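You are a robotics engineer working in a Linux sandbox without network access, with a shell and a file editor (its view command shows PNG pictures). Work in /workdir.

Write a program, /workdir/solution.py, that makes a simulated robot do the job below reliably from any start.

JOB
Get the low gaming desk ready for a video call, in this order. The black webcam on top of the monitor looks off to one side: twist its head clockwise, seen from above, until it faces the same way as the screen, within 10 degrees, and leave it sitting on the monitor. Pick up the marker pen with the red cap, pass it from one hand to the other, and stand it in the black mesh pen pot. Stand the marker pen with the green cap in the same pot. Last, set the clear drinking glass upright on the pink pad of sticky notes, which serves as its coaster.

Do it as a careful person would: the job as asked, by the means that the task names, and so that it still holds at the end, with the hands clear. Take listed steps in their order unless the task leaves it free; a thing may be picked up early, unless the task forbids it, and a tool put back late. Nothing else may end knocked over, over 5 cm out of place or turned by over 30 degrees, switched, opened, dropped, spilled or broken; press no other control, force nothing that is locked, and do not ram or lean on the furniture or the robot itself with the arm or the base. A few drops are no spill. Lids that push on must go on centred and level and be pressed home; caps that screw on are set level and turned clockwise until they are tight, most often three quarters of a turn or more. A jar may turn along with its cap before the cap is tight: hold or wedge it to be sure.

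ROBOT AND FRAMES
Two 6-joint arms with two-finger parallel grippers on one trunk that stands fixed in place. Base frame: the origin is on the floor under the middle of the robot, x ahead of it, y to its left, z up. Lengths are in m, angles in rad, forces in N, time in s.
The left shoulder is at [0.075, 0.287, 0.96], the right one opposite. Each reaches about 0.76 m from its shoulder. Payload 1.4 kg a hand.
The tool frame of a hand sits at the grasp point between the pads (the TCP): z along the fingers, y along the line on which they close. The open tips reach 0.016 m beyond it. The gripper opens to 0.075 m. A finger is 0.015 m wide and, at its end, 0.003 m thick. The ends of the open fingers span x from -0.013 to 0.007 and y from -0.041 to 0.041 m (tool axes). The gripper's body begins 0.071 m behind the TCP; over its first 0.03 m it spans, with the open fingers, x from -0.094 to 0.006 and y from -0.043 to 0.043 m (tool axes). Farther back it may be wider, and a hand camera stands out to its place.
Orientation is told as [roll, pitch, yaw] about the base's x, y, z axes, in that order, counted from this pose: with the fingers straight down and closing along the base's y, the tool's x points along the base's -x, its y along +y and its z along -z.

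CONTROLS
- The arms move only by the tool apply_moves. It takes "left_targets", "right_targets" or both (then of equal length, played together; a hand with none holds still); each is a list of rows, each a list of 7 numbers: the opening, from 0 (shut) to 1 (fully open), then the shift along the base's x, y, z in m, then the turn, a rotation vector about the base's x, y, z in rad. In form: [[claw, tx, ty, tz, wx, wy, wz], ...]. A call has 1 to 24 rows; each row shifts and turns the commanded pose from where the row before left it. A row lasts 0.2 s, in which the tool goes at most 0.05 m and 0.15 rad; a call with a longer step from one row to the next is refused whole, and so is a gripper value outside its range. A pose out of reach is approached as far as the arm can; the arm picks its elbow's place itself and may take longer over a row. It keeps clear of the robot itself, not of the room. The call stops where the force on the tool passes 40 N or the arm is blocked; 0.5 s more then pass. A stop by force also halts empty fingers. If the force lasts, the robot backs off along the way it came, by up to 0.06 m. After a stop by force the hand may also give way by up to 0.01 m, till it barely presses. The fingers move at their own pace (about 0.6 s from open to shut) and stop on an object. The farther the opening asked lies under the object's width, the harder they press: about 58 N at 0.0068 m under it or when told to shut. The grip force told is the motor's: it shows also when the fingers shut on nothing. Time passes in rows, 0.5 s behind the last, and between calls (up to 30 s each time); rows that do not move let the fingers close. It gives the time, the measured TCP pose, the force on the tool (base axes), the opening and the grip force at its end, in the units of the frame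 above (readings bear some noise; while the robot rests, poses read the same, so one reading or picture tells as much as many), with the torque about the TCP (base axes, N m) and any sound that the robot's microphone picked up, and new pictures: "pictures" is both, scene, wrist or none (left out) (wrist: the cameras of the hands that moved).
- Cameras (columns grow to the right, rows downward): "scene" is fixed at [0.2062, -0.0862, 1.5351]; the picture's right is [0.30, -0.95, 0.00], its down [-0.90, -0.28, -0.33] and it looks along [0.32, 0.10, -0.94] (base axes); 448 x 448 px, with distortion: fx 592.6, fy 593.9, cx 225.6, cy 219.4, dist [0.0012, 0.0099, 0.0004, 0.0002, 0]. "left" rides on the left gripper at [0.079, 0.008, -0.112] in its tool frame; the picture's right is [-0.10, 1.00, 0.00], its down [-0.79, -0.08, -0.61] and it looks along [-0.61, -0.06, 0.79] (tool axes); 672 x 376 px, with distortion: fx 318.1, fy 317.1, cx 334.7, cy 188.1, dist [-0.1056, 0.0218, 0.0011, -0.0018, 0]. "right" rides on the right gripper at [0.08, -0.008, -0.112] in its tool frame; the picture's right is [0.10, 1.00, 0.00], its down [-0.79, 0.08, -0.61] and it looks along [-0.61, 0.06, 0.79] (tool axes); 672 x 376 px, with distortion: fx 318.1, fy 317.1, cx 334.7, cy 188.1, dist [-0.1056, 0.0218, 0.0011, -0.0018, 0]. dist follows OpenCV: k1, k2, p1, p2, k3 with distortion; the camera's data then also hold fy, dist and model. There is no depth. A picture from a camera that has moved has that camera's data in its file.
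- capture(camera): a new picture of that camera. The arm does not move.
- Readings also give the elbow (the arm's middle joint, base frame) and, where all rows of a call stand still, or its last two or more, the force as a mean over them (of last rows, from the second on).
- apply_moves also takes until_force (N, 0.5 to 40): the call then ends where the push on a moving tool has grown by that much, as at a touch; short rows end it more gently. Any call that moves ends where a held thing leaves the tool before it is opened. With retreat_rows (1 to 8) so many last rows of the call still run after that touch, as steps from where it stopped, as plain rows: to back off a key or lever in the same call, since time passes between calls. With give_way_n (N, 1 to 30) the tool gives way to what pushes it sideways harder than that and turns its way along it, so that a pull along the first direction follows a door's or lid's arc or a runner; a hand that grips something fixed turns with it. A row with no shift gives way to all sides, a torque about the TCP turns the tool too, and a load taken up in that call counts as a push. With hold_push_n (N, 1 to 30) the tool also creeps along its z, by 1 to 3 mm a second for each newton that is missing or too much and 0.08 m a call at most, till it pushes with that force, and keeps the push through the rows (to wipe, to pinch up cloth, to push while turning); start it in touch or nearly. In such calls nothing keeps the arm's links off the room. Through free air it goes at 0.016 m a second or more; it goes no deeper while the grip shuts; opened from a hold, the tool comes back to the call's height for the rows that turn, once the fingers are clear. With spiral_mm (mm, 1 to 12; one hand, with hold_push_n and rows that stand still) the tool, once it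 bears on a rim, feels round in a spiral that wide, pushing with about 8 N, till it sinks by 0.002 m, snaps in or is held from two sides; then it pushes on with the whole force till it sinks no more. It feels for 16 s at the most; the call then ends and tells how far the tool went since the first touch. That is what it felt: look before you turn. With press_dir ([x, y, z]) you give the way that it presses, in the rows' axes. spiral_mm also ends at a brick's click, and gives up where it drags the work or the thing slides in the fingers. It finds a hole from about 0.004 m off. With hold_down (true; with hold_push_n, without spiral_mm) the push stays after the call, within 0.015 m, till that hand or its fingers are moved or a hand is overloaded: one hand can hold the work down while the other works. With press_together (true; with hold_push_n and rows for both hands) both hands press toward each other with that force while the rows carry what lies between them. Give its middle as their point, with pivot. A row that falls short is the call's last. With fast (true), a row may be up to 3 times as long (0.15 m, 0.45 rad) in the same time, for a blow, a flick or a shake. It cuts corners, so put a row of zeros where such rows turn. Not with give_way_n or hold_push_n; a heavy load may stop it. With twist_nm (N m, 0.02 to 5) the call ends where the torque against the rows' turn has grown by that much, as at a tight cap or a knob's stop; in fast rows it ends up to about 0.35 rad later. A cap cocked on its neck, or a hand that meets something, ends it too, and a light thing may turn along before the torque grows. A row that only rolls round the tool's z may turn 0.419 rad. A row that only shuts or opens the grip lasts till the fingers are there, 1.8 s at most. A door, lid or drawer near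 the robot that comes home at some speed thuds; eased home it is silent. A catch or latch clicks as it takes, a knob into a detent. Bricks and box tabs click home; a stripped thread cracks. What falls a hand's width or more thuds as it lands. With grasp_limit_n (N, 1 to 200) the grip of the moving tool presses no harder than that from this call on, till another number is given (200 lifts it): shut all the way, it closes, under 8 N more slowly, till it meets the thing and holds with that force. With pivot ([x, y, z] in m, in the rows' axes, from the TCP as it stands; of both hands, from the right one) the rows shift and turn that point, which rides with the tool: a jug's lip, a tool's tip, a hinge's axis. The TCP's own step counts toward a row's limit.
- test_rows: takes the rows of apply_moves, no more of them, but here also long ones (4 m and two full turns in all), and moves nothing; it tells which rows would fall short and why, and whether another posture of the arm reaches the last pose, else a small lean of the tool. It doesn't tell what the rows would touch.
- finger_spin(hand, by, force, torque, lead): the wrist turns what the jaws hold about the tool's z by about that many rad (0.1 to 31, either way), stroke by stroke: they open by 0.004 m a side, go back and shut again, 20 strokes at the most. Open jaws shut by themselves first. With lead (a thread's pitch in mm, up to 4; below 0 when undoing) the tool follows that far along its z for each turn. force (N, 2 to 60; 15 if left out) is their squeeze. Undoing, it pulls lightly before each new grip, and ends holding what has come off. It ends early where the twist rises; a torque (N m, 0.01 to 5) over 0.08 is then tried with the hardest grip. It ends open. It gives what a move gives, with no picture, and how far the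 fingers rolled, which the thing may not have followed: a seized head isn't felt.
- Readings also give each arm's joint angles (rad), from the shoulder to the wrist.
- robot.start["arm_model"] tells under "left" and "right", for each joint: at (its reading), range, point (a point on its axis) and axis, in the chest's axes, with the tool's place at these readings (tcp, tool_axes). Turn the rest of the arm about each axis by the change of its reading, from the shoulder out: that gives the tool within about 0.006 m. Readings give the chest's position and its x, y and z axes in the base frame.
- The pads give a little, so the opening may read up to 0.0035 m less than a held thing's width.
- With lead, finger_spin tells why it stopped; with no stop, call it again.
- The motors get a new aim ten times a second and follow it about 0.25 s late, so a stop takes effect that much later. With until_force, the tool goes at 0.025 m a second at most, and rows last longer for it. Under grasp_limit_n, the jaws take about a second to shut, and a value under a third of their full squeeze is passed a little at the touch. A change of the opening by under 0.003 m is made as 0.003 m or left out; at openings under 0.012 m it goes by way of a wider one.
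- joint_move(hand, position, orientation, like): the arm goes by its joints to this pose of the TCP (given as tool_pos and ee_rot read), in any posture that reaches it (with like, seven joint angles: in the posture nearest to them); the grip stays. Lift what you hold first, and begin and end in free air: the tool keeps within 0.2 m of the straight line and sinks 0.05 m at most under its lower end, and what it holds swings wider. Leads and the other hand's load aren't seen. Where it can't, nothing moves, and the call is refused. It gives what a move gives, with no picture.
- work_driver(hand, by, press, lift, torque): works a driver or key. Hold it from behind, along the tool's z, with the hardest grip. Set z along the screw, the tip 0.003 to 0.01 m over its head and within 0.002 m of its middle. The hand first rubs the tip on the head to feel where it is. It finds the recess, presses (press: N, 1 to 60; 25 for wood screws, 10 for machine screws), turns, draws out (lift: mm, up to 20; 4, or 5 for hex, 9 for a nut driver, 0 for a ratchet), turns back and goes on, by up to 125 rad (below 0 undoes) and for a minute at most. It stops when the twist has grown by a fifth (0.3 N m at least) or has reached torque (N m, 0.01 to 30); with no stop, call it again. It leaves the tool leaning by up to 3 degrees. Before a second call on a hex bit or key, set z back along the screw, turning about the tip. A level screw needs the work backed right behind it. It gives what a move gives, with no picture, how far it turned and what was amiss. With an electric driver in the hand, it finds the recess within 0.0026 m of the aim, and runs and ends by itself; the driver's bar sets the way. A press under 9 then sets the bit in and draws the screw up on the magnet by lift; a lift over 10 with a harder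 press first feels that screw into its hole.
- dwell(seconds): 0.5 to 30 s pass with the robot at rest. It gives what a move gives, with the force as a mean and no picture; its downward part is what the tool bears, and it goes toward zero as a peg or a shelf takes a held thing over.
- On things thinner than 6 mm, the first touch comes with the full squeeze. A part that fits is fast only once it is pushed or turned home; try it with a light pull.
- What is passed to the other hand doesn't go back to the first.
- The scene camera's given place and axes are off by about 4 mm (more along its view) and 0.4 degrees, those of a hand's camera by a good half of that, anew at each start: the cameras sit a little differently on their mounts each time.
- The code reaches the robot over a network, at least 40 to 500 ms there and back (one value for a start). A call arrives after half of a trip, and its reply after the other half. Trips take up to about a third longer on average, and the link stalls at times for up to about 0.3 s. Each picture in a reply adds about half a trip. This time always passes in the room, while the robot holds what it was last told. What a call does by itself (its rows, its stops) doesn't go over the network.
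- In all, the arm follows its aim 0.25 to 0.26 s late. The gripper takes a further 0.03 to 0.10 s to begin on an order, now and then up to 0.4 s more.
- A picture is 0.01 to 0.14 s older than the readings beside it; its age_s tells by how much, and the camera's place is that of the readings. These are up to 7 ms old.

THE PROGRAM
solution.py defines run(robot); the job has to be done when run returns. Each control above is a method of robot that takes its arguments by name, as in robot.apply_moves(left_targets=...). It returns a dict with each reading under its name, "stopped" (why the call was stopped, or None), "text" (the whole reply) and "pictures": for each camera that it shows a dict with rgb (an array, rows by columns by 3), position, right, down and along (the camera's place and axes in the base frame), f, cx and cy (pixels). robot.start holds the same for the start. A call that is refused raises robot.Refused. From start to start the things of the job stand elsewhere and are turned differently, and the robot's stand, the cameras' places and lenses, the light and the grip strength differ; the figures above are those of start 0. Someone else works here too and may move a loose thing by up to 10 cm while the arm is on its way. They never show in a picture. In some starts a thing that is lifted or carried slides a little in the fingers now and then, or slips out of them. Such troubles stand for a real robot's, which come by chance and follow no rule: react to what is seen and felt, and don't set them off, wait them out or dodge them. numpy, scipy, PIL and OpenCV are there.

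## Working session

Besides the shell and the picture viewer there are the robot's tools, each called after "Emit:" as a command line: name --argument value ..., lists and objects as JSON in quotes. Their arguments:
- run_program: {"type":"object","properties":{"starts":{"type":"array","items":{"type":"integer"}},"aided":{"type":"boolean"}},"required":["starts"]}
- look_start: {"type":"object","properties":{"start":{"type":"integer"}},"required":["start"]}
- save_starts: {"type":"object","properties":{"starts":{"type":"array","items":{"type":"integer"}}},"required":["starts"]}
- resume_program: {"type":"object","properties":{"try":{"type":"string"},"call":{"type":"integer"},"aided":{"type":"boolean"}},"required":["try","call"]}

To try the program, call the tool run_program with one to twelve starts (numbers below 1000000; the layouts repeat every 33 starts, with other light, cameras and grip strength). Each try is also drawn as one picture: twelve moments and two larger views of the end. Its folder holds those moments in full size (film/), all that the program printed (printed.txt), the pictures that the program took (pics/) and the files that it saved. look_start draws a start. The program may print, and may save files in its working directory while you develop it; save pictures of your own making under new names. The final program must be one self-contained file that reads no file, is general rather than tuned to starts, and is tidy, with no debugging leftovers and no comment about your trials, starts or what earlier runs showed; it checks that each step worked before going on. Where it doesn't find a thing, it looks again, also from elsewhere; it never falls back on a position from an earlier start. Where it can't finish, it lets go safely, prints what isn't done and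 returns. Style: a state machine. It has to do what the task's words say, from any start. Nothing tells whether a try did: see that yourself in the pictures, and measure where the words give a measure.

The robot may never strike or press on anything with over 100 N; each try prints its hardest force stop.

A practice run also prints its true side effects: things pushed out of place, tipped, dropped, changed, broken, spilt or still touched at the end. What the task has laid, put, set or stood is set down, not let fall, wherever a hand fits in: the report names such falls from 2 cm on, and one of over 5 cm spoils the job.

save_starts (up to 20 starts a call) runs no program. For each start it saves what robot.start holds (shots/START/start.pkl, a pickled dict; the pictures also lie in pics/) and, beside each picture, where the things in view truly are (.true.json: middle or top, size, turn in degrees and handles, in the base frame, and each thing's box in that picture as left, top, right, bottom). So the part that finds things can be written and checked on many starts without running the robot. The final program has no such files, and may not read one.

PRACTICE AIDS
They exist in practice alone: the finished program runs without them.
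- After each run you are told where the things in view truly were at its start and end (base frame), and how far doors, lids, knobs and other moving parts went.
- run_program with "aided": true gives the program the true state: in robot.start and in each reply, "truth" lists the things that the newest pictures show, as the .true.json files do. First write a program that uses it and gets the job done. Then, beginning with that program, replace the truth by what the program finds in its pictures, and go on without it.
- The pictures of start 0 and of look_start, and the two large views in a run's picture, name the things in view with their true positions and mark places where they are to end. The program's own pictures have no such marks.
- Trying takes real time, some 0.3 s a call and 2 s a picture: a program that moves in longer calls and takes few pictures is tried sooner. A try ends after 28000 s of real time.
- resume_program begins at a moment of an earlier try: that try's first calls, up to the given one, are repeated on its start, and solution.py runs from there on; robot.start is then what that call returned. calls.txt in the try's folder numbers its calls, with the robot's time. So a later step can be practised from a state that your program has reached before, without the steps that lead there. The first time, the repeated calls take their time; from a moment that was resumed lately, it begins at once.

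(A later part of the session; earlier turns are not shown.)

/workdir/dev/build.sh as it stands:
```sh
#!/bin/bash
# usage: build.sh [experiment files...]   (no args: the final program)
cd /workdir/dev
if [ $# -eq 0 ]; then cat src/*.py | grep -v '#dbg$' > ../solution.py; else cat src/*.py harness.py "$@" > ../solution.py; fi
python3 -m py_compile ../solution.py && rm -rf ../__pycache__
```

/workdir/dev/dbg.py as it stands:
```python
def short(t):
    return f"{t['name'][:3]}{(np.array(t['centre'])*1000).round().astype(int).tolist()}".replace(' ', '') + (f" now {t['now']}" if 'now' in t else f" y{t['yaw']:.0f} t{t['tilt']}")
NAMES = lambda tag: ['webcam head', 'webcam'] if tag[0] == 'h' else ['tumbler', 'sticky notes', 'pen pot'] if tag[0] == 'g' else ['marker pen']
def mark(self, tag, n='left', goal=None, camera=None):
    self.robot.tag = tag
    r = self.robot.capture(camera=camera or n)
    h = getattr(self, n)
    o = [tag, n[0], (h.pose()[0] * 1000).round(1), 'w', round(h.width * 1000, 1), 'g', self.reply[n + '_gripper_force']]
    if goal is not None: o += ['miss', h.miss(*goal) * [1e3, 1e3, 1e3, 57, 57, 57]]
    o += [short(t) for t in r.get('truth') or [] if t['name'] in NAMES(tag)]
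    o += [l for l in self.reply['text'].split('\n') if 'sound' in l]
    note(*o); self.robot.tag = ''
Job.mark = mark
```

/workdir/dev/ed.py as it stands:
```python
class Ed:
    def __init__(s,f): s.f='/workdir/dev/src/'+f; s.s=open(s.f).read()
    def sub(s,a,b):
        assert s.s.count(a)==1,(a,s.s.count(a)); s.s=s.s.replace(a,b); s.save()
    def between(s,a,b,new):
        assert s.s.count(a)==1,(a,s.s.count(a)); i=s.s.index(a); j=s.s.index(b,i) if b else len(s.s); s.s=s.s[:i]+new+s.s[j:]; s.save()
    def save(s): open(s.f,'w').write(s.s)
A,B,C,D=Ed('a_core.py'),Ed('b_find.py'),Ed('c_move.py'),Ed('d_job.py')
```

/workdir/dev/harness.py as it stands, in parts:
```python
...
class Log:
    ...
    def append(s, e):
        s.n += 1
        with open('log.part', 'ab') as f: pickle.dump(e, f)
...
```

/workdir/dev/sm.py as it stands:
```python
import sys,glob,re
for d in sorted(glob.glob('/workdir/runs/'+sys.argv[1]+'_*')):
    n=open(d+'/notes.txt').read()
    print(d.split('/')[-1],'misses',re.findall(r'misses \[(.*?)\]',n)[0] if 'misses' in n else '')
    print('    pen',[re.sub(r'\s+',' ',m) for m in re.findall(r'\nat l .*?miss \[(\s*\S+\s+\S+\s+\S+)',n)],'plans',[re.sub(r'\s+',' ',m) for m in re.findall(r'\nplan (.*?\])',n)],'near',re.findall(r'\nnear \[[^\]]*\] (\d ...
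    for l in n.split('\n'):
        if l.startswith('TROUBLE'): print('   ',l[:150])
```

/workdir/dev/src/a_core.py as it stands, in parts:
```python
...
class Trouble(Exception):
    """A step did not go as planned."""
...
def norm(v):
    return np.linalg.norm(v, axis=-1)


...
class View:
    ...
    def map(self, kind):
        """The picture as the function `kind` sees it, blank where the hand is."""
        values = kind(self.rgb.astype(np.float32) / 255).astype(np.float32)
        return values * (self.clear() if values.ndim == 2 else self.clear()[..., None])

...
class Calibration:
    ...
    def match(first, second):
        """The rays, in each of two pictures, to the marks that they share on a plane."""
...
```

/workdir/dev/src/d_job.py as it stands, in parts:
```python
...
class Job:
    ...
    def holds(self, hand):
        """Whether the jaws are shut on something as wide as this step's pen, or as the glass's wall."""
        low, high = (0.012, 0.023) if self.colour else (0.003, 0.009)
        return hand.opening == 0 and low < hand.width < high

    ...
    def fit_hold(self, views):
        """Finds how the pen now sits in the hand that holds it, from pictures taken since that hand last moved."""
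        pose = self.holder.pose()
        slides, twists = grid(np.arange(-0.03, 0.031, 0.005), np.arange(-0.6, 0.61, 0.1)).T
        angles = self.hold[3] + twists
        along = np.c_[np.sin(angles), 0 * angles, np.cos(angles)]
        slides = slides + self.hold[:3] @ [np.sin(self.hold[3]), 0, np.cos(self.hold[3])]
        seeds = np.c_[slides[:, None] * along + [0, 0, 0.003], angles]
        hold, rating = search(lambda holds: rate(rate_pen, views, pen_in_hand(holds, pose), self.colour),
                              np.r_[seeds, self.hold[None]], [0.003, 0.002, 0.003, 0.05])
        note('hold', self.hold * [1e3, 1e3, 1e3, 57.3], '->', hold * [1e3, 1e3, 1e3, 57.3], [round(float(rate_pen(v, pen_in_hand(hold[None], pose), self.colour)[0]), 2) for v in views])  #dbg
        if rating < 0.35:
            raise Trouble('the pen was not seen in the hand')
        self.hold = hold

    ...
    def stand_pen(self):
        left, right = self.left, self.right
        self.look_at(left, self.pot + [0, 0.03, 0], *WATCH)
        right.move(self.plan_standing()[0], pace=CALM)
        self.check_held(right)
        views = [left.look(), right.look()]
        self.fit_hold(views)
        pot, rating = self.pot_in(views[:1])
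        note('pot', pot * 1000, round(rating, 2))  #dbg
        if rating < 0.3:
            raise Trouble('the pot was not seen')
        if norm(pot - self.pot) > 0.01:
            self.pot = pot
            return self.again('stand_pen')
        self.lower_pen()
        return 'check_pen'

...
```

```bash
cd /workdir/dev; python3 - <<'E'
exec(open('ed.py').read())
D.sub('''        if rating < 0.3:
            raise Trouble('the glass is not where it was seen')
''','''        # The pot and the pens may hide part of the glass: a faint likeness will do if it confirms the place.
        if rating < (0.18 if norm(glass - self.glass) < 0.006 else 0.3):
            raise Trouble('the glass is not where it was seen')
''')
E
cat > margins.py <<'E'
import glob,re,sys,collections,numpy as np
V=collections.defaultdict(list)
for d in sorted(sum([glob.glob('/workdir/runs/'+p+'_start*') for p in sys.argv[1:]],[])):
    try: L=open(d+'/notes.txt').read().split('\n')
    except: continue
    n=d.split('/')[-1].replace('_start',':')
    for k,l in enumerate(L):
        bare=[float(x) for x in re.sub(r'\[[^\]]*\]','',l).split()[1:] if re.fullmatch(r'-?[\d.]+',x)]
        last=re.findall(r'\[([^\]]*)\]',l)
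        if l.startswith('survey'): V['survey pad .4'].append((bare[0],n)); V['survey pot .4'].append((bare[1],n))
        if l.startswith('head') and L[k+1].startswith('head l'): V['head .52'].append((round(np.mean(sorted(map(float,last[-1].split(',')))[-2:]),2),n)); V['head views'].append((-len(last[-1].split(',')),n))
        if l.startswith('seek'): V[' '.join(l.split()[:2])].append((bare[-1],n))
        if l.startswith('near') and not bare: V['near pen .5'].append((float(last[-1]),n))
        if l.startswith('near') and bare: V['near glass'].append((bare[0],n))
        if l.startswith('hold'): V['hold .35'].append((round(np.mean(list(map(float,last[-1].split(',')))),2),n))
        if l.startswith('pot'): V['pot .3'].append((bare[0],n))
        if l.startswith('check ['): V['check pot .3'].append((bare[0],n)); V['check pen .4'].append((bare[1],n)); V['check cap .5'].append((bare[2],n))
        if l.startswith('way'): V['room'].append((min(map(float,last[-1].split(','))),n))
        m=re.match(r'(hgrip|up|taken|ggrip|ghover) .*? w ([\d.]+)',l)
        if m: V['w '+m[1]].append((float(m[2]),n))
for k,v in V.items():
    v.sort(); print(k,len(v),'median',v[len(v)//2][0],'max',v[-1][0],'low',' '.join(f'{a}@{b}' for a,b in v[:5]))
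E
python3 margins.py 022 023 024 027
```

```text
survey pad .4 36 median 0.92 max 0.95 low 0.75@024:45 0.83@023:34 0.85@024:33 0.85@024:44 0.87@024:36
survey pot .4 36 median 0.63 max 0.71 low 0.56@022:68 0.58@027:332 0.59@027:312 0.6@022:24 0.6@022:35
head .52 72 median 0.76 max 0.84 low 0.55@023:37 0.62@024:41 0.68@022:101 0.68@024:45 0.7@023:37
head views 72 median -2 max -2 low -2@022:101 -2@022:101 -2@022:105 -2@022:105 -2@022:24
w hgrip 36 median 26.8 max 27.3 low 26.6@023:47 26.6@024:33 26.6@027:311 26.7@022:24 26.7@022:40
seek pen 119 median 0.99 max 1.06 low 0.56@022:43 0.56@022:43 0.56@022:43 0.57@022:43 0.57@022:43
near pen .5 142 median 0.96 max 1.06 low 0.7@024:41 0.72@023:37 0.73@023:37 0.75@023:34 0.77@024:41
w up 70 median 15.9 max 16.1 low 15.6@024:73 15.7@022:68 15.7@022:68 15.7@024:33 15.8@022:101
hold .35 140 median 0.59 max 0.79 low 0.42@027:311 0.44@023:34 0.44@023:47 0.44@024:45 0.44@027:315
w taken 70 median 19.2 max 19.4 low 18.0@022:38 18.9@022:105 18.9@022:40 19.0@022:35 19.0@022:39
room 140 median 8.1 max 10.0 low -0.1@024:73 0.4@024:73 1.3@027:205 2.8@022:40 2.8@023:40
pot .3 70 median 0.64 max 0.72 low 0.55@027:311 0.57@023:37 0.57@024:75 0.57@027:312 0.58@024:54
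check pot .3 71 median 0.53 max 0.6 low 0.46@023:42 0.46@027:311 0.47@023:42 0.49@022:40 0.49@023:40
check pen .4 71 median 0.72 max 0.88 low 0.55@022:39 0.56@024:33 0.57@027:311 0.57@027:321 0.58@022:101
check cap .5 71 median 1.0 max 1.0 low 0.46@023:42 0.58@022:68 0.63@022:24 0.78@022:39 0.87@023:39
seek glass 111 median 0.63 max 0.73 low 0.37@022:38 0.41@027:312 0.43@023:40 0.47@023:40 0.47@023:40
seek pad 120 median 0.86 max 0.94 low 0.35@023:39 0.36@022:39 0.41@022:39 0.41@022:39 0.43@023:39
near glass 71 median 0.49 max 0.6 low 0.08@023:40 0.11@023:40 0.12@023:40 0.13@023:40 0.13@023:40
w ggrip 62 median 5.0 max 5.5 low 3.5@027:332 4.0@022:35 4.2@022:101 4.2@022:68 4.2@023:34
w ghover 61 median 4.9 max 5.5 low 3.2@022:35 3.5@027:332 3.8@023:37 3.8@027:318 4.2@022:101
```

```bash
cd /workdir/dev; python3 - <<'E'
exec(open('ed.py').read())
D.sub("(0.012, 0.023) if self.colour else (0.003, 0.009)","(0.012, 0.023) if self.colour else (0.001, 0.009)")
D.sub('''        if rating < 0.35:
            raise Trouble('the pen was not seen in the hand')''','''        if rating < 0.28:
            raise Trouble('the pen was not seen in the hand')''')
E
grep -E '^(seek|==|gfound)' ../runs/023_start39/notes.txt | tail -14 | cut -c1-150; grep -E '^head' ../runs/023_start37/notes.txt | cut -c1-200; ./build.sh dbg.py
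```

```text
seek pad [ 381.9 -150.4  319.8] [-1.] 0.66
gfound r [ 329.1 -200.   587.1] w 75.0 g 0.2 pen[388,-33,357] y3 t0 tum[400,60,354] y-94 t0 sti[405,-145,313] y-90 t0
== pick_glass call 348
== set_glass call 364
== find_glass call 376
seek glass [ 383.6 -150.7  411.8] [] 0.59
seek pad [ 381.7 -150.8  319.8] [-1.3] 0.35
seek pad [ 382.2 -151.1  319.8] [-0.7] 0.43
seek pad [ 382.2 -151.2  319.8] [-0.8] 0.43
seek pad [ 382.4 -151.1  319.8] [-1.1] 0.47
seek pad [ 382.9 -151.   319.8] [-0.7] 0.47
seek pad [ 382.4 -150.9  319.8] [-0.8] 0.57
gfound r [ 352.6 -289.2  660.6] w 75.0 g 0.1 pen[388,-33,357] y3 t0 tum[406,-145,364] y-124 t0 sti[406,-145,313] y-90 t0
== withdraw call 405
head [515.3 -17.1 733.5] 40.6 [0.42, 0.69]
head l [409.2  31.3 846.6] w 74.9 g 0.0 web[513,-4,739] now 40.0 web[519,-4,695] y-90 t3
head [516.5 -18.4 734.6] 40.3 [0.38, 0.6, 0.6, 0.61]
head [513.6 -18.5 734.8] -2.6 [0.65, 0.76]
head l [410.7  34.3 849.8] w 74.6 g 0.0 web[513,-6,739] now -1.8 web[519,-6,695] y-90 t4
```

Emit:
run_program --starts '[402,435,464,497,400,404,409,412,413,419]' --aided true

```text
start 402: the program ran to its end; ended at 655 s after 399 calls; force stops 0; side effects: none; picture: runs/028_start402/film.png
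truly, at the start (base frame, m): webcam head middle [0.613, 0.096, 0.739], turned to 40.0 degrees (shut -60.0, open 60.0); marker pen middle [0.393, 0.09, 0.409], turned -90.0 degrees; pen pot middle [0.388, -0.033, 0.357], turned 3.0 degrees; marker pen middle [0.417, 0.09, 0.409], turned -90.0 degrees; tumbler middle [0.405, 0.09, 0.354], turned -90.0 degrees; sticky notes middle [0.405, -0.145, 0.313], turned -90.0 degrees; webcam middle [0.619, 0.096, 0.695], turned -90.0 degrees
truly, at the end (base frame, m): webcam head middle [0.613, 0.094, 0.739], turned to -0.5 degrees (shut -60.0, open 60.0); marker pen middle [0.372, -0.034, 0.378], turned 179.0 degrees; pen pot middle [0.388, -0.033, 0.357], turned 3.0 degrees; marker pen middle [0.378, -0.017, 0.378], turned 177.0 degrees; tumbler middle [0.405, -0.141, 0.364], turned -130.0 degrees; sticky notes middle [0.405, -0.145, 0.313], turned -90.0 degrees; lamp plug middle [0.309, 0.54, 0.5], turned -6.0 degrees; headset middle [0.457, 0.303, 0.37], turned -90.0 degrees; webcam middle [0.619, 0.095, 0.695], turned -90.0 degrees; headset volume wheel middle [0.404, 0.225, 0.336], turned to 120.0 degrees (shut 0.0, open 240.0); lamp cord middle [0.379, 0.465, 0.359]; menu mouse button middle [0.508, -0.263, 0.334], slid to -0.0 (shut 0.0, open 0.001); mouse middle [0.479, -0.242, 0.329], turned -99.0 degrees; scroll wheel middle [0.514, -0.247, 0.334], turned to -0.0 degrees (shut 0.0, open 360.0); main mouse button middle [0.514, -0.231, 0.334], slid to -0.0 (shut 0.0, open 0.001); keypad enter key middle [0.486, -0.169, 0.333], slid to -0.0 (shut 0.0, open 0.004)
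truly, parts that move: webcam head turns from -60 (shut) to 60 (open) degrees: 40 at the start, -0.5 to 40 on the way, -0.5 at the end; monitor screen turns from -4 (shut) to 15 (open) degrees: -0 at the start, -0.2 to -0 on the way, -0.2 at the end; decimal key slides from 0 (shut) to 4 (open) mm: -0 at the start, -0 to -0 on the way, -0 at the end; keypad enter key slides from 0 (shut) to 4 (open) mm: -0 at the start, -0 to -0 on the way, -0 at the end; keypad zero key slides from 0 (shut) to 4 (open) mm: -0 at the start, -0 to -0 on the way, -0 at the end; forward arrow key slides from 0 (shut) to 4 (open) mm: -0 at the start, -0 to -0 on the way, -0 at the end; keypad three key slides from 0 (shut) to 4 (open) mm: -0 at the start, -0 to -0 on the way, -0 at the end; keypad two key slides from 0 (shut) to 4 (open) mm: -0 at the start, -0 to -0 on the way, -0 at the end
The job is done.

start 435: the program ran to its end; ended at 516 s after 404 calls; force stops 0; side effects: none; picture: runs/028_start435/film.png
truly, at the start (base frame, m): webcam head middle [0.613, 0.096, 0.739], turned to 40.0 degrees (shut -60.0, open 60.0); marker pen middle [0.393, 0.09, 0.409], turned -90.0 degrees; pen pot middle [0.388, -0.033, 0.357], turned 3.0 degrees; marker pen middle [0.417, 0.09, 0.409], turned -90.0 degrees; tumbler middle [0.405, 0.09, 0.354], turned -90.0 degrees; sticky notes middle [0.405, -0.145, 0.313], turned -90.0 degrees; webcam middle [0.619, 0.096, 0.695], turned -90.0 degrees
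truly, at the end (base frame, m): webcam head middle [0.612, 0.095, 0.739], turned to -0.9 degrees (shut -60.0, open 60.0); marker pen middle [0.375, -0.034, 0.377], turned 178.0 degrees; pen pot middle [0.388, -0.033, 0.357], turned 3.0 degrees; marker pen middle [0.38, -0.014, 0.378], turned -179.0 degrees; tumbler middle [0.404, -0.145, 0.364], turned -132.0 degrees; sticky notes middle [0.405, -0.145, 0.313], turned -90.0 degrees; lamp plug middle [0.309, 0.54, 0.5], turned -6.0 degrees; headset middle [0.457, 0.303, 0.37], turned -90.0 degrees; webcam middle [0.619, 0.095, 0.695], turned -90.0 degrees; headset volume wheel middle [0.404, 0.224, 0.336], turned to 120.0 degrees (shut 0.0, open 240.0); lamp cord middle [0.379, 0.464, 0.359]; menu mouse button middle [0.508, -0.263, 0.334], slid to -0.0 (shut 0.0, open 0.001); mouse middle [0.479, -0.242, 0.329], turned -99.0 degrees; scroll wheel middle [0.514, -0.247, 0.334], turned to -0.0 degrees (shut 0.0, open 360.0); main mouse button middle [0.514, -0.231, 0.334], slid to -0.0 (shut 0.0, open 0.001); keypad enter key middle [0.486, -0.169, 0.333], slid to -0.0 (shut 0.0, open 0.004)
truly, parts that move: webcam head turns from -60 (shut) to 60 (open) degrees: 40 at the start, -0.9 to 40 on the way, -0.9 at the end; monitor screen turns from -4 (shut) to 15 (open) degrees: -0 at the start, -0.2 to -0 on the way, -0.2 at the end; decimal key slides from 0 (shut) to 4 (open) mm: -0 at the start, -0 to -0 on the way, -0 at the end; keypad enter key slides from 0 (shut) to 4 (open) mm: -0 at the start, -0 to -0 on the way, -0 at the end; keypad zero key slides from 0 (shut) to 4 (open) mm: -0 at the start, -0 to -0 on the way, -0 at the end; forward arrow key slides from 0 (shut) to 4 (open) mm: -0 at the start, -0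 to -0 on the way, -0 at the end; keypad three key slides from 0 (shut) to 4 (open) mm: -0 at the start, -0 to -0 on the way, -0 at the end; keypad two key slides from 0 (shut) to 4 (open) mm: -0 at the start, -0 to -0 on the way, -0 at the end
The job is done.

start 464: the program ran to its end; ended at 590 s after 508 calls; force stops 0; side effects: none; picture: runs/028_start464/film.png
truly, at the start (base frame, m): webcam head middle [0.613, 0.096, 0.739], turned to 40.0 degrees (shut -60.0, open 60.0); marker pen middle [0.393, 0.09, 0.409], turned -90.0 degrees; pen pot middle [0.395, -0.037, 0.357], turned 178.0 degrees; marker pen middle [0.417, 0.09, 0.409], turned -90.0 degrees; tumbler middle [0.405, 0.09, 0.354], turned -90.0 degrees; sticky notes middle [0.405, -0.145, 0.313], turned -90.0 degrees; webcam middle [0.619, 0.096, 0.695], turned -90.0 degrees; extension lead plug middle [0.359, 0.536, 0.76], turned -6.0 degrees
truly, at the end (base frame, m): webcam head middle [0.612, 0.093, 0.739], turned to -0.9 degrees (shut -60.0, open 60.0); marker pen middle [0.381, -0.037, 0.377], turned 161.0 degrees; pen pot middle [0.395, -0.037, 0.357], turned 178.0 degrees; marker pen middle [0.388, -0.017, 0.379], turned 170.0 degrees; tumbler middle [0.405, -0.141, 0.364], turned -118.0 degrees; sticky notes middle [0.405, -0.145, 0.313], turned -90.0 degrees; lamp plug middle [0.309, 0.54, 0.5], turned -6.0 degrees; headset middle [0.457, 0.303, 0.37], turned -90.0 degrees; webcam middle [0.619, 0.093, 0.695], turned -91.0 degrees; headset volume wheel middle [0.404, 0.224, 0.336], turned to 120.0 degrees (shut 0.0, open 240.0); lamp cord middle [0.379, 0.464, 0.359]; menu mouse button middle [0.508, -0.263, 0.334], slid to -0.0 (shut 0.0, open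 0.001); mouse middle [0.479, -0.242, 0.329], turned -99.0 degrees; control key middle [0.484, 0.191, 0.332], slid to -0.0 (shut 0.0, open 0.004); scroll wheel middle [0.514, -0.247, 0.334], turned to -0.0 degrees (shut 0.0, open 360.0); main mouse button middle [0.514, -0.231, 0.334], slid to -0.0 (shut 0.0, open 0.001)
truly, parts that move: webcam head turns from -60 (shut) to 60 (open) degrees: 40 at the start, -0.9 to 40 on the way, -0.9 at the end; monitor screen turns from -4 (shut) to 15 (open) degrees: -0 at the start, -0.2 to -0 on the way, -0.2 at the end; decimal key slides from 0 (shut) to 4 (open) mm: -0 at the start, -0 to -0 on the way, -0 at the end; keypad zero key slides from 0 (shut) to 4 (open) mm: -0 at the start, -0 to -0 on the way, -0 at the end; keypad enter key slides from 0 (shut) to 4 (open) mm: -0 at the start, -0 to -0 on the way, -0 at the end; forward arrow key slides from 0 (shut) to 4 (open) mm: -0 at the start, -0 to -0 on the way, -0 at the end; keypad three key slides from 0 (shut) to 4 (open) mm: -0 at the start, -0 to -0 on the way, -0 at the end; keypad two key slides from 0 (shut) to 4 (open) mm: -0 at the start, -0 to -0 on the way, -0 at the end
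The job is done.

start 497: the program ran to its end; ended at 540 s after 512 calls; force stops 0; side effects: none; picture: runs/028_start497/film.png
truly, at the start (base frame, m): webcam head middle [0.613, 0.096, 0.739], turned to 40.0 degrees (shut -60.0, open 60.0); marker pen middle [0.393, 0.09, 0.409], turned -90.0 degrees; pen pot middle [0.395, -0.037, 0.357], turned 178.0 degrees; marker pen middle [0.417, 0.09, 0.409], turned -90.0 degrees; tumbler middle [0.405, 0.09, 0.354], turned -90.0 degrees; sticky notes middle [0.405, -0.145, 0.313], turned -90.0 degrees; webcam middle [0.619, 0.096, 0.695], turned -90.0 degrees; extension lead plug middle [0.359, 0.536, 0.76], turned -6.0 degrees
truly, at the end (base frame, m): webcam head middle [0.613, 0.094, 0.739], turned to -0.2 degrees (shut -60.0, open 60.0); marker pen middle [0.381, -0.038, 0.377], turned 163.0 degrees; pen pot middle [0.395, -0.037, 0.357], turned 178.0 degrees; marker pen middle [0.389, -0.02, 0.377], turned 165.0 degrees; tumbler middle [0.408, -0.145, 0.364], turned -133.0 degrees; sticky notes middle [0.405, -0.145, 0.313], turned -90.0 degrees; lamp plug middle [0.309, 0.54, 0.5], turned -6.0 degrees; headset middle [0.457, 0.303, 0.37], turned -90.0 degrees; webcam middle [0.619, 0.094, 0.695], turned -90.0 degrees; headset volume wheel middle [0.404, 0.224, 0.336], turned to 120.0 degrees (shut 0.0, open 240.0); lamp cord middle [0.379, 0.464, 0.359]; control key middle [0.484, 0.191, 0.332], slid to -0.0 (shut 0.0, open 0.004); menu mouse button middle [0.508, -0.263, 0.334], slid to -0.0 (shut 0.0, open 0.001); mouse middle [0.479, -0.242, 0.329], turned -99.0 degrees; scroll wheel middle [0.514, -0.247, 0.334], turned to -0.0 degrees (shut 0.0, open 360.0); menu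 key middle [0.483, 0.168, 0.332], slid to -0.0 (shut 0.0, open 0.004)
truly, parts that move: webcam head turns from -60 (shut) to 60 (open) degrees: 40 at the start, -0.2 to 40.2 on the way, -0.2 at the end; monitor screen turns from -4 (shut) to 15 (open) degrees: -0 at the start, -0.2 to -0 on the way, -0.2 at the end; decimal key slides from 0 (shut) to 4 (open) mm: -0 at the start, -0 to -0 on the way, -0 at the end; keypad zero key slides from 0 (shut) to 4 (open) mm: -0 at the start, -0 to -0 on the way, -0 at the end; keypad enter key slides from 0 (shut) to 4 (open) mm: -0 at the start, -0 to -0 on the way, -0 at the end; forward arrow key slides from 0 (shut) to 4 (open) mm: -0 at the start, -0 to -0 on the way, -0 at the end; keypad three key slides from 0 (shut) to 4 (open) mm: -0 at the start, -0 to -0 on the way, -0 at the end; keypad two key slides from 0 (shut) to 4 (open) mm: -0 at the start, -0 to -0 on the way, -0 at the end
The job is done.

start 400: the program ran to its end; ended at 465 s after 253 calls; force stops 0; side effects: none; picture: runs/028_start400/film.png
truly, at the start (base frame, m): webcam head middle [0.513, -0.004, 0.739], turned to 40.0 degrees (shut -60.0, open 60.0); marker pen middle [0.293, -0.01, 0.409], turned -90.0 degrees; pen pot middle [0.295, -0.14, 0.357], turned -88.0 degrees; marker pen middle [0.317, -0.01, 0.409], turned -90.0 degrees; tumbler middle [0.305, -0.01, 0.354], turned -90.0 degrees; sticky notes middle [0.305, -0.245, 0.313], turned -90.0 degrees; webcam middle [0.519, -0.004, 0.695], turned -90.0 degrees
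truly, at the end (base frame, m): webcam head middle [0.512, -0.007, 0.739], turned to -0.2 degrees (shut -60.0, open 60.0); marker pen middle [0.292, -0.132, 0.374], turned 161.0 degrees; pen pot middle [0.295, -0.14, 0.357], turned -88.0 degrees; marker pen middle [0.278, -0.149, 0.378], turned 148.0 degrees; tumbler middle [0.307, -0.246, 0.364], turned -82.0 degrees; sticky notes middle [0.305, -0.245, 0.313], turned -90.0 degrees; lamp plug middle [0.209, 0.44, 0.5], turned -6.0 degrees; decimal key middle [0.377, -0.251, 0.332], slid to -0.0 (shut 0.0, open 0.004); keypad enter key middle [0.386, -0.269, 0.333], slid to -0.0 (shut 0.0, open 0.004); keypad zero key middle [0.377, -0.232, 0.332], slid to -0.0 (shut 0.0, open 0.004); forward mouse button middle [0.391, -0.312, 0.33], slid to -0.0 (shut 0.0, open 0.001); mouse middle [0.379, -0.342, 0.329], turned -99.0 degrees; keypad three key middle [0.396, -0.251, 0.333], slid to -0.0 (shut 0.0, open 0.004); forward arrow key middle [0.378, -0.209, 0.332], slid to -0.0 (shut 0.0, open 0.004); keypad two key middle [0.396, -0.232, 0.333], slid to -0.0 (shut 0.0, open 0.004); main mouse button middle [0.414, -0.331, 0.334], slid to -0.0 (shut 0.0, open 0.001)
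truly, parts that move: webcam head turns from -60 (shut) to 60 (open) degrees: 40 at the start, -0.2 to 40 on the way, -0.2 at the end; monitor screen turns from -4 (shut) to 15 (open) degrees: -0 at the start, -0.2 to -0 on the way, -0.2 at the end; back arrow key slides from 0 (shut) to 4 (open) mm: -0 at the start, -0 to -0 on the way, -0 at the end; down arrow key slides from 0 (shut) to 4 (open) mm: -0 at the start, -0 to -0 on the way, -0 at the end; second control key slides from 0 (shut) to 4 (open) mm: -0 at the start, -0 to -0 on the way, -0 at the end; up arrow key slides from 0 (shut) to 4 (open) mm: -0 at the start, -0 to -0 on the way, -0 at the end; second shift key slides from 0 (shut) to 4 (open) mm: -0 at the start, -0 to -0 on the way, -0 at the end; forward arrow key slides from 0 (shut) to 4 (open) mm: -0 at the start, -0 to -0 on the way, -0 at the end
The job is done.

start 404: the program ran to its end; ended at 440 s after 241 calls; force stops 0; side effects: none; picture: runs/028_start404/film.png
truly, at the start (base frame, m): webcam head middle [0.513, -0.004, 0.739], turned to 40.0 degrees (shut -60.0, open 60.0); marker pen middle [0.293, -0.01, 0.409], turned -90.0 degrees; pen pot middle [0.302, -0.15, 0.357], turned -90.0 degrees; marker pen middle [0.317, -0.01, 0.409], turned -90.0 degrees; tumbler middle [0.305, -0.01, 0.354], turned -90.0 degrees; sticky notes middle [0.305, -0.245, 0.313], turned -90.0 degrees; webcam middle [0.519, -0.004, 0.695], turned -90.0 degrees; extension lead plug middle [0.259, 0.436, 0.76], turned -6.0 degrees
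truly, at the end (base frame, m): webcam head middle [0.513, -0.006, 0.739], turned to -2.1 degrees (shut -60.0, open 60.0); marker pen middle [0.296, -0.153, 0.374], turned 169.0 degrees; pen pot middle [0.302, -0.15, 0.357], turned -90.0 degrees; marker pen middle [0.295, -0.132, 0.378], turned 171.0 degrees; tumbler middle [0.306, -0.244, 0.364], turned -96.0 degrees; sticky notes middle [0.305, -0.245, 0.313], turned -90.0 degrees; lamp plug middle [0.209, 0.44, 0.5], turned -6.0 degrees; decimal key middle [0.377, -0.25, 0.332], slid to -0.0 (shut 0.0, open 0.004); keypad enter key middle [0.386, -0.269, 0.333], slid to -0.0 (shut 0.0, open 0.004); keypad zero key middle [0.378, -0.232, 0.332], slid to -0.0 (shut 0.0, open 0.004); forward mouse button middle [0.391, -0.312, 0.33], slid to -0.0 (shut 0.0, open 0.001); mouse middle [0.379, -0.342, 0.329], turned -99.0 degrees; keypad three key middle [0.396, -0.251, 0.333], slid to -0.0 (shut 0.0, open 0.004); forward arrow key middle [0.378, -0.209, 0.332], slid to -0.0 (shut 0.0, open 0.004); keypad two key middle [0.396, -0.232, 0.333], slid to -0.0 (shut 0.0, open 0.004); main mouse button middle [0.414, -0.331, 0.334], slid to -0.0 (shut 0.0, open 0.001)
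truly, parts that move: webcam head turns from -60 (shut) to 60 (open) degrees: 40 at the start, -2.1 to 40.1 on the way, -2.1 at the end; monitor screen turns from -4 (shut) to 15 (open) degrees: -0 at the start, -0.2 to -0 on the way, -0.2 at the end; back arrow key slides from 0 (shut) to 4 (open) mm: -0 at the start, -0 to -0 on the way, -0 at the end; down arrow key slides from 0 (shut) to 4 (open) mm: -0 at the start, -0 to -0 on the way, -0 at the end; second control key slides from 0 (shut) to 4 (open) mm: -0 at the start, -0 to -0 on the way, -0 at the end; second shift key slides from 0 (shut) to 4 (open) mm: -0 at the start, -0 to -0 on the way, -0 at the end; up arrow key slides from 0 (shut) to 4 (open) mm: -0 at the start, -0 to -0 on the way, -0 at the end; forward arrow key slides from 0 (shut) to 4 (open) mm: -0 at the start, -0 to -0 on the way, -0 at the end
The job is done.

start 409: the program ran to its end; ended at 423 s after 242 calls; force stops 0; side effects: none; picture: runs/028_start409/film.png
truly, at the start (base frame, m): webcam head middle [0.513, -0.004, 0.739], turned to 40.0 degrees (shut -60.0, open 60.0); marker pen middle [0.293, -0.01, 0.409], turned -90.0 degrees; pen pot middle [0.302, -0.15, 0.357], turned -90.0 degrees; marker pen middle [0.317, -0.01, 0.409], turned -90.0 degrees; tumbler middle [0.305, -0.01, 0.354], turned -90.0 degrees; sticky notes middle [0.305, -0.245, 0.313], turned -90.0 degrees; webcam middle [0.519, -0.004, 0.695], turned -90.0 degrees; extension lead plug middle [0.259, 0.436, 0.76], turned -6.0 degrees
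truly, at the end (base frame, m): webcam head middle [0.512, -0.007, 0.739], turned to -0.1 degrees (shut -60.0, open 60.0); marker pen middle [0.296, -0.154, 0.374], turned 168.0 degrees; pen pot middle [0.302, -0.15, 0.357], turned -90.0 degrees; marker pen middle [0.298, -0.133, 0.377], turned 173.0 degrees; tumbler middle [0.306, -0.241, 0.364], turned -94.0 degrees; sticky notes middle [0.305, -0.245, 0.313], turned -90.0 degrees; extension lead plug middle [0.259, 0.436, 0.76], turned -6.0 degrees; lamp plug middle [0.209, 0.44, 0.5], turned -6.0 degrees; decimal key middle [0.377, -0.251, 0.332], slid to -0.0 (shut 0.0, open 0.004); keypad enter key middle [0.386, -0.269, 0.333], slid to -0.0 (shut 0.0, open 0.004); keypad zero key middle [0.377, -0.232, 0.332], slid to -0.0 (shut 0.0, open 0.004); forward mouse button middle [0.391, -0.312, 0.33], slid to -0.0 (shut 0.0, open 0.001); mouse middle [0.379, -0.342, 0.329], turned -99.0 degrees; keypad three key middle [0.396, -0.251, 0.333], slid to -0.0 (shut 0.0, open 0.004); forward arrow key middle [0.378, -0.209, 0.332], slid to -0.0 (shut 0.0, open 0.004); keypad two key middle [0.396, -0.232, 0.333], slid to -0.0 (shut 0.0, open 0.004)
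truly, parts that move: webcam head turns from -60 (shut) to 60 (open) degrees: 40 at the start, -0.1 to 40.1 on the way, -0.1 at the end; monitor screen turns from -4 (shut) to 15 (open) degrees: -0 at the start, -0.2 to -0 on the way, -0.2 at the end; back arrow key slides from 0 (shut) to 4 (open) mm: -0 at the start, -0 to -0 on the way, -0 at the end; down arrow key slides from 0 (shut) to 4 (open) mm: -0 at the start, -0 to -0 on the way, -0 at the end; up arrow key slides from 0 (shut) to 4 (open) mm: -0 at the start, -0 to -0 on the way, -0 at the end; forward arrow key slides from 0 (shut) to 4 (open) mm: -0 at the start, -0 to -0 on the way, -0 at the end; second control key slides from 0 (shut) to 4 (open) mm: -0 at the start, -0 to -0 on the way, -0 at the end; second shift key slides from 0 (shut) to 4 (open) mm: -0 at the start, -0 to -0 on the way, -0 at the end
The job is done.

start 412: the program ran to its end; ended at 519 s after 244 calls; force stops 0; side effects: none; picture: runs/028_start412/film.png
truly, at the start (base frame, m): webcam head middle [0.563, 0.046, 0.739], turned to 40.0 degrees (shut -60.0, open 60.0); marker pen middle [0.343, 0.04, 0.409], turned -90.0 degrees; pen pot middle [0.352, -0.1, 0.357], turned -90.0 degrees; marker pen middle [0.367, 0.04, 0.409], turned -90.0 degrees; tumbler middle [0.355, 0.04, 0.354], turned -90.0 degrees; sticky notes middle [0.355, -0.195, 0.313], turned -90.0 degrees; webcam middle [0.569, 0.046, 0.695], turned -90.0 degrees; monitor screen middle [0.561, -0.011, 0.524], turned to -0.0 degrees (shut -4.0, open 15.0)
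truly, at the end (base frame, m): webcam head middle [0.561, 0.042, 0.739], turned to 0.5 degrees (shut -60.0, open 60.0); marker pen middle [0.346, -0.103, 0.374], turned 174.0 degrees; pen pot middle [0.352, -0.1, 0.357], turned -90.0 degrees; marker pen middle [0.345, -0.082, 0.378], turned 176.0 degrees; tumbler middle [0.35, -0.195, 0.364], turned -87.0 degrees; sticky notes middle [0.355, -0.195, 0.313], turned -90.0 degrees; headset middle [0.407, 0.253, 0.37], turned -90.0 degrees; webcam middle [0.569, 0.042, 0.695], turned -92.0 degrees; lamp cord middle [0.329, 0.414, 0.359]; menu mouse button middle [0.458, -0.313, 0.334], slid to -0.0 (shut 0.0, open 0.001); forward mouse button middle [0.441, -0.262, 0.33], slid to -0.0 (shut 0.0, open 0.001); headset volume wheel middle [0.354, 0.174, 0.336], turned to 120.0 degrees (shut 0.0, open 240.0); scroll wheel middle [0.464, -0.297, 0.334], turned to -0.0 degrees (shut 0.0, open 360.0); main mouse button middle [0.464, -0.281, 0.334], slid to -0.0 (shut 0.0, open 0.001); mouse middle [0.429, -0.292, 0.329], turned -99.0 degrees; keypad enter key middle [0.436, -0.219, 0.333], slid to -0.0 (shut 0.0, open 0.004)
truly, parts that move: webcam head turns from -60 (shut) to 60 (open) degrees: 40 at the start, 0.5 to 40 on the way, 0.5 at the end; monitor screen turns from -4 (shut) to 15 (open) degrees: -0 at the start, -0.2 to -0 on the way, -0.2 at the end; keypad zero key slides from 0 (shut) to 4 (open) mm: -0 at the start, -0 to -0 on the way, -0 at the end; forward arrow key slides from 0 (shut) to 4 (open) mm: -0 at the start, -0 to -0 on the way, -0 at the end; decimal key slides from 0 (shut) to 4 (open) mm: -0 at the start, -0 to -0 on the way, -0 at the end; down arrow key slides from 0 (shut) to 4 (open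) mm: -0 at the start, -0 to -0 on the way, -0 at the end; back arrow key slides from 0 (shut) to 4 (open) mm: -0 at the start, -0 to -0 on the way, -0 at the end; keypad two key slides from 0 (shut) to 4 (open) mm: -0 at the start, -0 to -0 on the way, -0 at the end
The job is done.

start 413: the program ran to its end; ended at 577 s after 412 calls; force stops 0; side effects: none; picture: runs/028_start413/film.png
truly, at the start (base frame, m): webcam head middle [0.513, 0.046, 0.739], turned to 40.0 degrees (shut -60.0, open 60.0); marker pen middle [0.293, 0.04, 0.409], turned -90.0 degrees; pen pot middle [0.302, -0.1, 0.357], turned -90.0 degrees; marker pen middle [0.317, 0.04, 0.409], turned -90.0 degrees; tumbler middle [0.305, 0.04, 0.354], turned -90.0 degrees; sticky notes middle [0.305, -0.195, 0.313], turned -90.0 degrees; webcam middle [0.519, 0.046, 0.695], turned -90.0 degrees; monitor screen middle [0.511, -0.011, 0.524], turned to -0.0 degrees (shut -4.0, open 15.0)
truly, at the end (base frame, m): webcam head middle [0.513, 0.045, 0.739], turned to -1.6 degrees (shut -60.0, open 60.0); marker pen middle [0.293, -0.105, 0.374], turned 168.0 degrees; pen pot middle [0.301, -0.1, 0.357], turned -88.0 degrees; marker pen middle [0.292, -0.085, 0.377], turned 173.0 degrees; tumbler middle [0.307, -0.194, 0.364], turned -172.0 degrees; sticky notes middle [0.305, -0.195, 0.313], turned -90.0 degrees; decimal key middle [0.377, -0.201, 0.332], slid to -0.0 (shut 0.0, open 0.004); keypad enter key middle [0.386, -0.219, 0.333], slid to -0.0 (shut 0.0, open 0.004); webcam middle [0.519, 0.045, 0.695], turned -90.0 degrees; keypad zero key middle [0.378, -0.182, 0.332], slid to -0.0 (shut 0.0, open 0.004); forward mouse button middle [0.391, -0.263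, 0.33], slid to -0.0 (shut 0.0, open 0.001); mouse middle [0.379, -0.292, 0.329], turned -99.0 degrees; keypad three key middle [0.396, -0.201, 0.333], slid to -0.0 (shut 0.0, open 0.004); lamp plug middle [0.209, 0.49, 0.5], turned -6.0 degrees; forward arrow key middle [0.378, -0.159, 0.332], slid to -0.0 (shut 0.0, open 0.004); keypad two key middle [0.396, -0.182, 0.333], slid to -0.0 (shut 0.0, open 0.004)
truly, parts that move: webcam head turns from -60 (shut) to 60 (open) degrees: 40 at the start, -1.6 to 40.3 on the way, -1.6 at the end; monitor screen turns from -4 (shut) to 15 (open) degrees: -0 at the start, -0.2 to -0 on the way, -0.2 at the end; keypad zero key slides from 0 (shut) to 4 (open) mm: -0 at the start, -0 to -0 on the way, -0 at the end; forward arrow key slides from 0 (shut) to 4 (open) mm: -0 at the start, -0 to -0 on the way, -0 at the end; decimal key slides from 0 (shut) to 4 (open) mm: -0 at the start, -0 to -0 on the way, -0 at the end; keypad two key slides from 0 (shut) to 4 (open) mm: -0 at the start, -0 to -0 on the way, -0 at the end; keypad one key slides from 0 (shut) to 4 (open) mm: -0 at the start, -0 to -0 on the way, -0 at the end; down arrow key slides from 0 (shut) to 4 (open) mm: -0 at the start, -0 to -0 on the way, -0 at the end
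set_glass: the right hand was stopped (stopped in row 6 (right hand): the held thing left the tool; the commanded pose is now the measured one)
The job is done.

start 419: the program ran to its end; ended at 454 s after 246 calls; force stops 0; side effects: none; picture: runs/028_start419/film.png
truly, at the start (base frame, m): webcam head middle [0.513, 0.046, 0.739], turned to 40.0 degrees (shut -60.0, open 60.0); marker pen middle [0.293, 0.04, 0.409], turned -90.0 degrees; pen pot middle [0.302, -0.1, 0.357], turned -90.0 degrees; marker pen middle [0.317, 0.04, 0.409], turned -90.0 degrees; tumbler middle [0.305, 0.04, 0.354], turned -90.0 degrees; sticky notes middle [0.305, -0.195, 0.313], turned -90.0 degrees; webcam middle [0.519, 0.046, 0.695], turned -90.0 degrees
truly, at the end (base frame, m): webcam head middle [0.512, 0.044, 0.739], turned to -0.5 degrees (shut -60.0, open 60.0); marker pen middle [0.286, -0.101, 0.377], turned 162.0 degrees; pen pot middle [0.302, -0.1, 0.357], turned -90.0 degrees; marker pen middle [0.297, -0.082, 0.377], turned 168.0 degrees; tumbler middle [0.304, -0.194, 0.364], turned -96.0 degrees; sticky notes middle [0.305, -0.195, 0.313], turned -90.0 degrees; decimal key middle [0.377, -0.201, 0.332], slid to -0.0 (shut 0.0, open 0.004); keypad enter key middle [0.386, -0.219, 0.333], slid to -0.0 (shut 0.0, open 0.004); lamp plug middle [0.209, 0.49, 0.5], turned -6.0 degrees; keypad zero key middle [0.377, -0.182, 0.332], slid to -0.0 (shut 0.0, open 0.004); forward mouse button middle [0.391, -0.262, 0.33], slid to -0.0 (shut 0.0, open 0.001); mouse middle [0.379, -0.292, 0.329], turned -99.0 degrees; keypad three key middle [0.396, -0.201, 0.333], slid to -0.0 (shut 0.0, open 0.004); forward arrow key middle [0.378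, -0.159, 0.332], slid to -0.0 (shut 0.0, open 0.004); keypad two key middle [0.396, -0.182, 0.333], slid to -0.0 (shut 0.0, open 0.004); webcam middle [0.519, 0.045, 0.695], turned -91.0 degrees
truly, parts that move: webcam head turns from -60 (shut) to 60 (open) degrees: 40 at the start, -0.5 to 40 on the way, -0.5 at the end; monitor screen turns from -4 (shut) to 15 (open) degrees: -0 at the start, -0.2 to -0 on the way, -0.2 at the end; keypad zero key slides from 0 (shut) to 4 (open) mm: -0 at the start, -0 to -0 on the way, -0 at the end; forward arrow key slides from 0 (shut) to 4 (open) mm: -0 at the start, -0 to -0 on the way, -0 at the end; decimal key slides from 0 (shut) to 4 (open) mm: -0 at the start, -0 to -0 on the way, -0 at the end; keypad two key slides from 0 (shut) to 4 (open) mm: -0 at the start, -0 to -0 on the way, -0 at the end; keypad one key slides from 0 (shut) to 4 (open) mm: -0 at the start, -0 to -0 on the way, -0 at the end; keypad three key slides from 0 (shut) to 4 (open) mm: -0 at the start, -0 to -0 on the way, -0 at the end
The job is done.
```

```bash
cd /workdir/dev; python3 margins.py 028 | cut -c1-130; python3 sm.py 028 | grep -v misses | cut -c1-170; grep -A30 -m1 TROUBLE ../runs/028_start413/notes.txt | grep -E '^(plan|seek glass|near|ggrip|gout|gfound)' | cut -c1-175
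```

```text
survey pad .4 10 median 0.9 max 0.94 low 0.84@028:400 0.85@028:412 0.89@028:409 0.89@028:419 0.9@028:404
survey pot .4 10 median 0.64 max 0.69 low 0.58@028:412 0.59@028:497 0.61@028:404 0.62@028:402 0.62@028:435
head .52 20 median 0.76 max 0.83 low 0.54@028:400 0.56@028:409 0.63@028:404 0.66@028:413 0.68@028:412
head views 20 median -2 max -2 low -2@028:400 -2@028:400 -2@028:402 -2@028:402 -2@028:404
w hgrip 10 median 26.9 max 27.3 low 26.7@028:409 26.7@028:497 26.8@028:412 26.9@028:400 26.9@028:404
seek pen 20 median 1.01 max 1.03 low 0.88@028:404 0.94@028:400 0.94@028:400 0.94@028:419 0.95@028:404
near pen .5 40 median 0.93 max 1.0 low 0.66@028:404 0.69@028:419 0.72@028:400 0.77@028:400 0.77@028:409
w up 20 median 16.0 max 16.0 low 15.7@028:402 15.8@028:400 15.8@028:412 15.9@028:402 15.9@028:419
hold .35 40 median 0.61 max 0.72 low 0.43@028:409 0.43@028:413 0.45@028:400 0.47@028:400 0.47@028:404
w taken 20 median 19.2 max 19.5 low 19.0@028:404 19.0@028:409 19.1@028:402 19.1@028:402 19.1@028:412
room 40 median 8.0 max 10.0 low 3.1@028:409 3.1@028:409 3.9@028:400 3.9@028:400 5.1@028:412
pot .3 20 median 0.62 max 0.69 low 0.56@028:419 0.58@028:412 0.6@028:400 0.6@028:409 0.6@028:413
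check pot .3 20 median 0.53 max 0.58 low 0.47@028:400 0.49@028:419 0.49@028:419 0.5@028:409 0.51@028:400
check pen .4 20 median 0.68 max 0.81 low 0.53@028:400 0.58@028:419 0.59@028:497 0.62@028:464 0.63@028:435
check cap .5 20 median 1.0 max 1.0 low 0.97@028:464 0.97@028:497 1.0@028:400 1.0@028:400 1.0@028:402
seek glass 26 median 0.61 max 0.68 low 0.46@028:413 0.54@028:404 0.56@028:400 0.56@028:412 0.56@028:413
seek pad 26 median 0.85 max 0.91 low 0.52@028:412 0.7@028:464 0.71@028:402 0.71@028:497 0.72@028:413
near glass 16 median 0.5 max 0.57 low 0.24@028:413 0.34@028:402 0.34@028:464 0.37@028:413 0.39@028:435
w ggrip 16 median 5.1 max 5.3 low 3.5@028:497 4.5@028:409 4.7@028:464 4.8@028:404 4.9@028:402
w ghover 15 median 4.9 max 5.3 low 3.8@028:497 4.5@028:409 4.7@028:413 4.7@028:464 4.8@028:404
    pen [' 0.4 0.5 -0.1', '-0.1 0.1 -0.3'] plans ['right [ 7.5 30. 7. ]'] near ['0.48']
    pen [' 0.2 -0.3 0.3', ' 0.2 0.2 0.5'] plans ['left [ 0. 30. 7.]', 'right [37.5 35. 7. ]'] near ['0.53', '0.34']
    pen [' 0.5 -0. 0.9', ' 0.8 -0. -0.4'] plans ['right [ 7.5 30. 7. ]'] near ['0.56']
    pen [' 0.6 -0.4 0.5', '-0.8 0.6 0.1'] plans ['right [ 7.5 25. 7. ]'] near ['0.55']
    pen [' 0. -0.5 -0.2', '-1.3 -0. 0.3'] plans ['right [ 0. 25. 7.]'] near ['0.57']
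    pen [' 0.1 0.5 0.3', '-0.3 1.2 0.2'] plans ['left [-7.5 30. 7. ]', 'right [60. 30. 7.]', 'right [60. 25. 7.]'] near ['0.49', '0.37', '0.24']
    TROUBLE the right hand was stopped (stopped in row 6 (right hand): the held thing left the tool; the commanded pose is now the measured one)
    pen ['-0.4 -0.2 0.2', '-1.1 2. -0.2'] plans ['right [ 7.5 10. 7. ]'] near ['0.5']
    pen ['-1. 1.1 -0.3', '-1.8 -0.1 -0.2'] plans ['left [ 0. 30. 7.]', 'right [37.5 35. 7. ]'] near ['0.55', '0.39']
    pen [' 0.6 0.8 -0.', '-0.1 0.2 0.1'] plans ['left [ 0. 30. 7.]', 'right [30. 35. -3.]'] near ['0.53', '0.34']
    pen [' 0.8 -0.3 -0.4', '-0.3 -0.5 -0.5'] plans ['left [ 0. 30. 7.]', 'right [37.5 35. -3. ]'] near ['0.5', '0.39']
seek glass [296.9 -20.8 402. ] [] 0.46
gfound r [ 233.7 -242.6  587.2] w 75.0 g 0.0 pen[302,-100,357] y-90 t0 tum[321,-25,361] y-113 t14 sti[305,-195,313] y-90 t0
plan right [60. 25.  7.] [ 285.5 -192.9  412. ] 0.0
near [299.  -21.2 402. ] 0.24
ggrip r [325.4 -41.7 393.7] w 4.9 g 33.6 miss [ 2.8 -1.   1.3 -0.3 -0.7  0.3] pen[301,-100,358] y-88 t0 tum[309,-22,357] y-114 t4 sti[305,-195,313] y-90 t0
gout r [ 274.6 -229.2  505.5] w 15.7 g 0.1 pen[301,-100,357] y-88 t0 tum[307,-194,364] y-172 t0 sti[305,-195,313] y-90 t0
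seek glass [ 288.7 -192.3  412. ] [] 0.59
gfound r [ 234.1 -245.   587. ] w 75.0 g 0.0 pen[301,-100,357] y-88 t0 tum[307,-194,364] y-172 t0 sti[305,-195,313] y-90 t0
```

```bash
cd /workdir/dev; rm -rf src_028; cp -r src src_028; ./build.sh; awk 'length>120{print FNR": "$0}' ../solution.py
```

```text
303:             errors = np.concatenate([np.r_[arm.offsets, arm.shift] for arm in self.arms] + [v.slack for v in self.views])
416:     border = guesses[:, None, :3] + PAD_SIDE / 2 * (normals + np.tile(np.linspace(-0.9, 0.9, 12), 4)[:, None] * tangents)
563:         fits.append(find_vessel(rate_glass, views, area, level + GLASS_HEIGHT + np.arange(0.016, 0.11, 0.005), 0.002, pot))
576:     spots = peaks(spots, np.mean([colour_at(view, colour, spots[:, None] + around) for view in views], (0, 2)), 0.008, 16)
577:     which, yaws, slopes, ends = grid(np.arange(len(spots)), np.arange(0, 2 * np.pi, 0.15), np.radians(np.arange(-60, 61, 12)),
697:         aims = [self.arm.chain(self.arm.solve(tcp - [0.006, 0, 0], axes, self.arm.rest, 0.02)[0])[:2] for tcp, axes in poses]
889:             pose = tcp, attitude(yaw, np.degrees(np.arctan2(sight @ heading(np.radians(yaw)), -sight[2]) - 0.025 / distance))
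982:         return self.head[:3] + (0.004 - sink) * UP - 0.002 * heading(yaw), leaning @ attitude(np.degrees(yaw) - 90, tilt)
1082:         return pen[:3] + along * axis, attitude(np.degrees(np.arctan2(-axis[1], -axis[0])), np.degrees(np.arccos(axis[2])) + 15)
1087:         left.move((np.array([max(self.screen[0] - 0.17, 0.345), 0.02, self.level + 0.235]), attitude(-90, tilt)), pace=CALM)
1184:         self.glass = self.seek('glass', hand, self.glass, lambda views: find_glass(views, self.area, self.level, self.pot), 0.4)[0]
1229:         places = [np.array([self.pad[0] + shift, y, self.level + GLASS_HEIGHT]) for shift in (0, -0.008, 0.008, -0.015, 0.015)]
1232:                 if all(self.plan_carry(self.right, place + [off, 0.003, 0], self.place_on_pad(), depths) for off in (-0.003, 0.003)):
1239:         plan = self.plan_carry(self.right, self.glass + [0.002, 0.002, 0], on_pad) or self.plan_carry(self.left, self.glass, on_pad)
```

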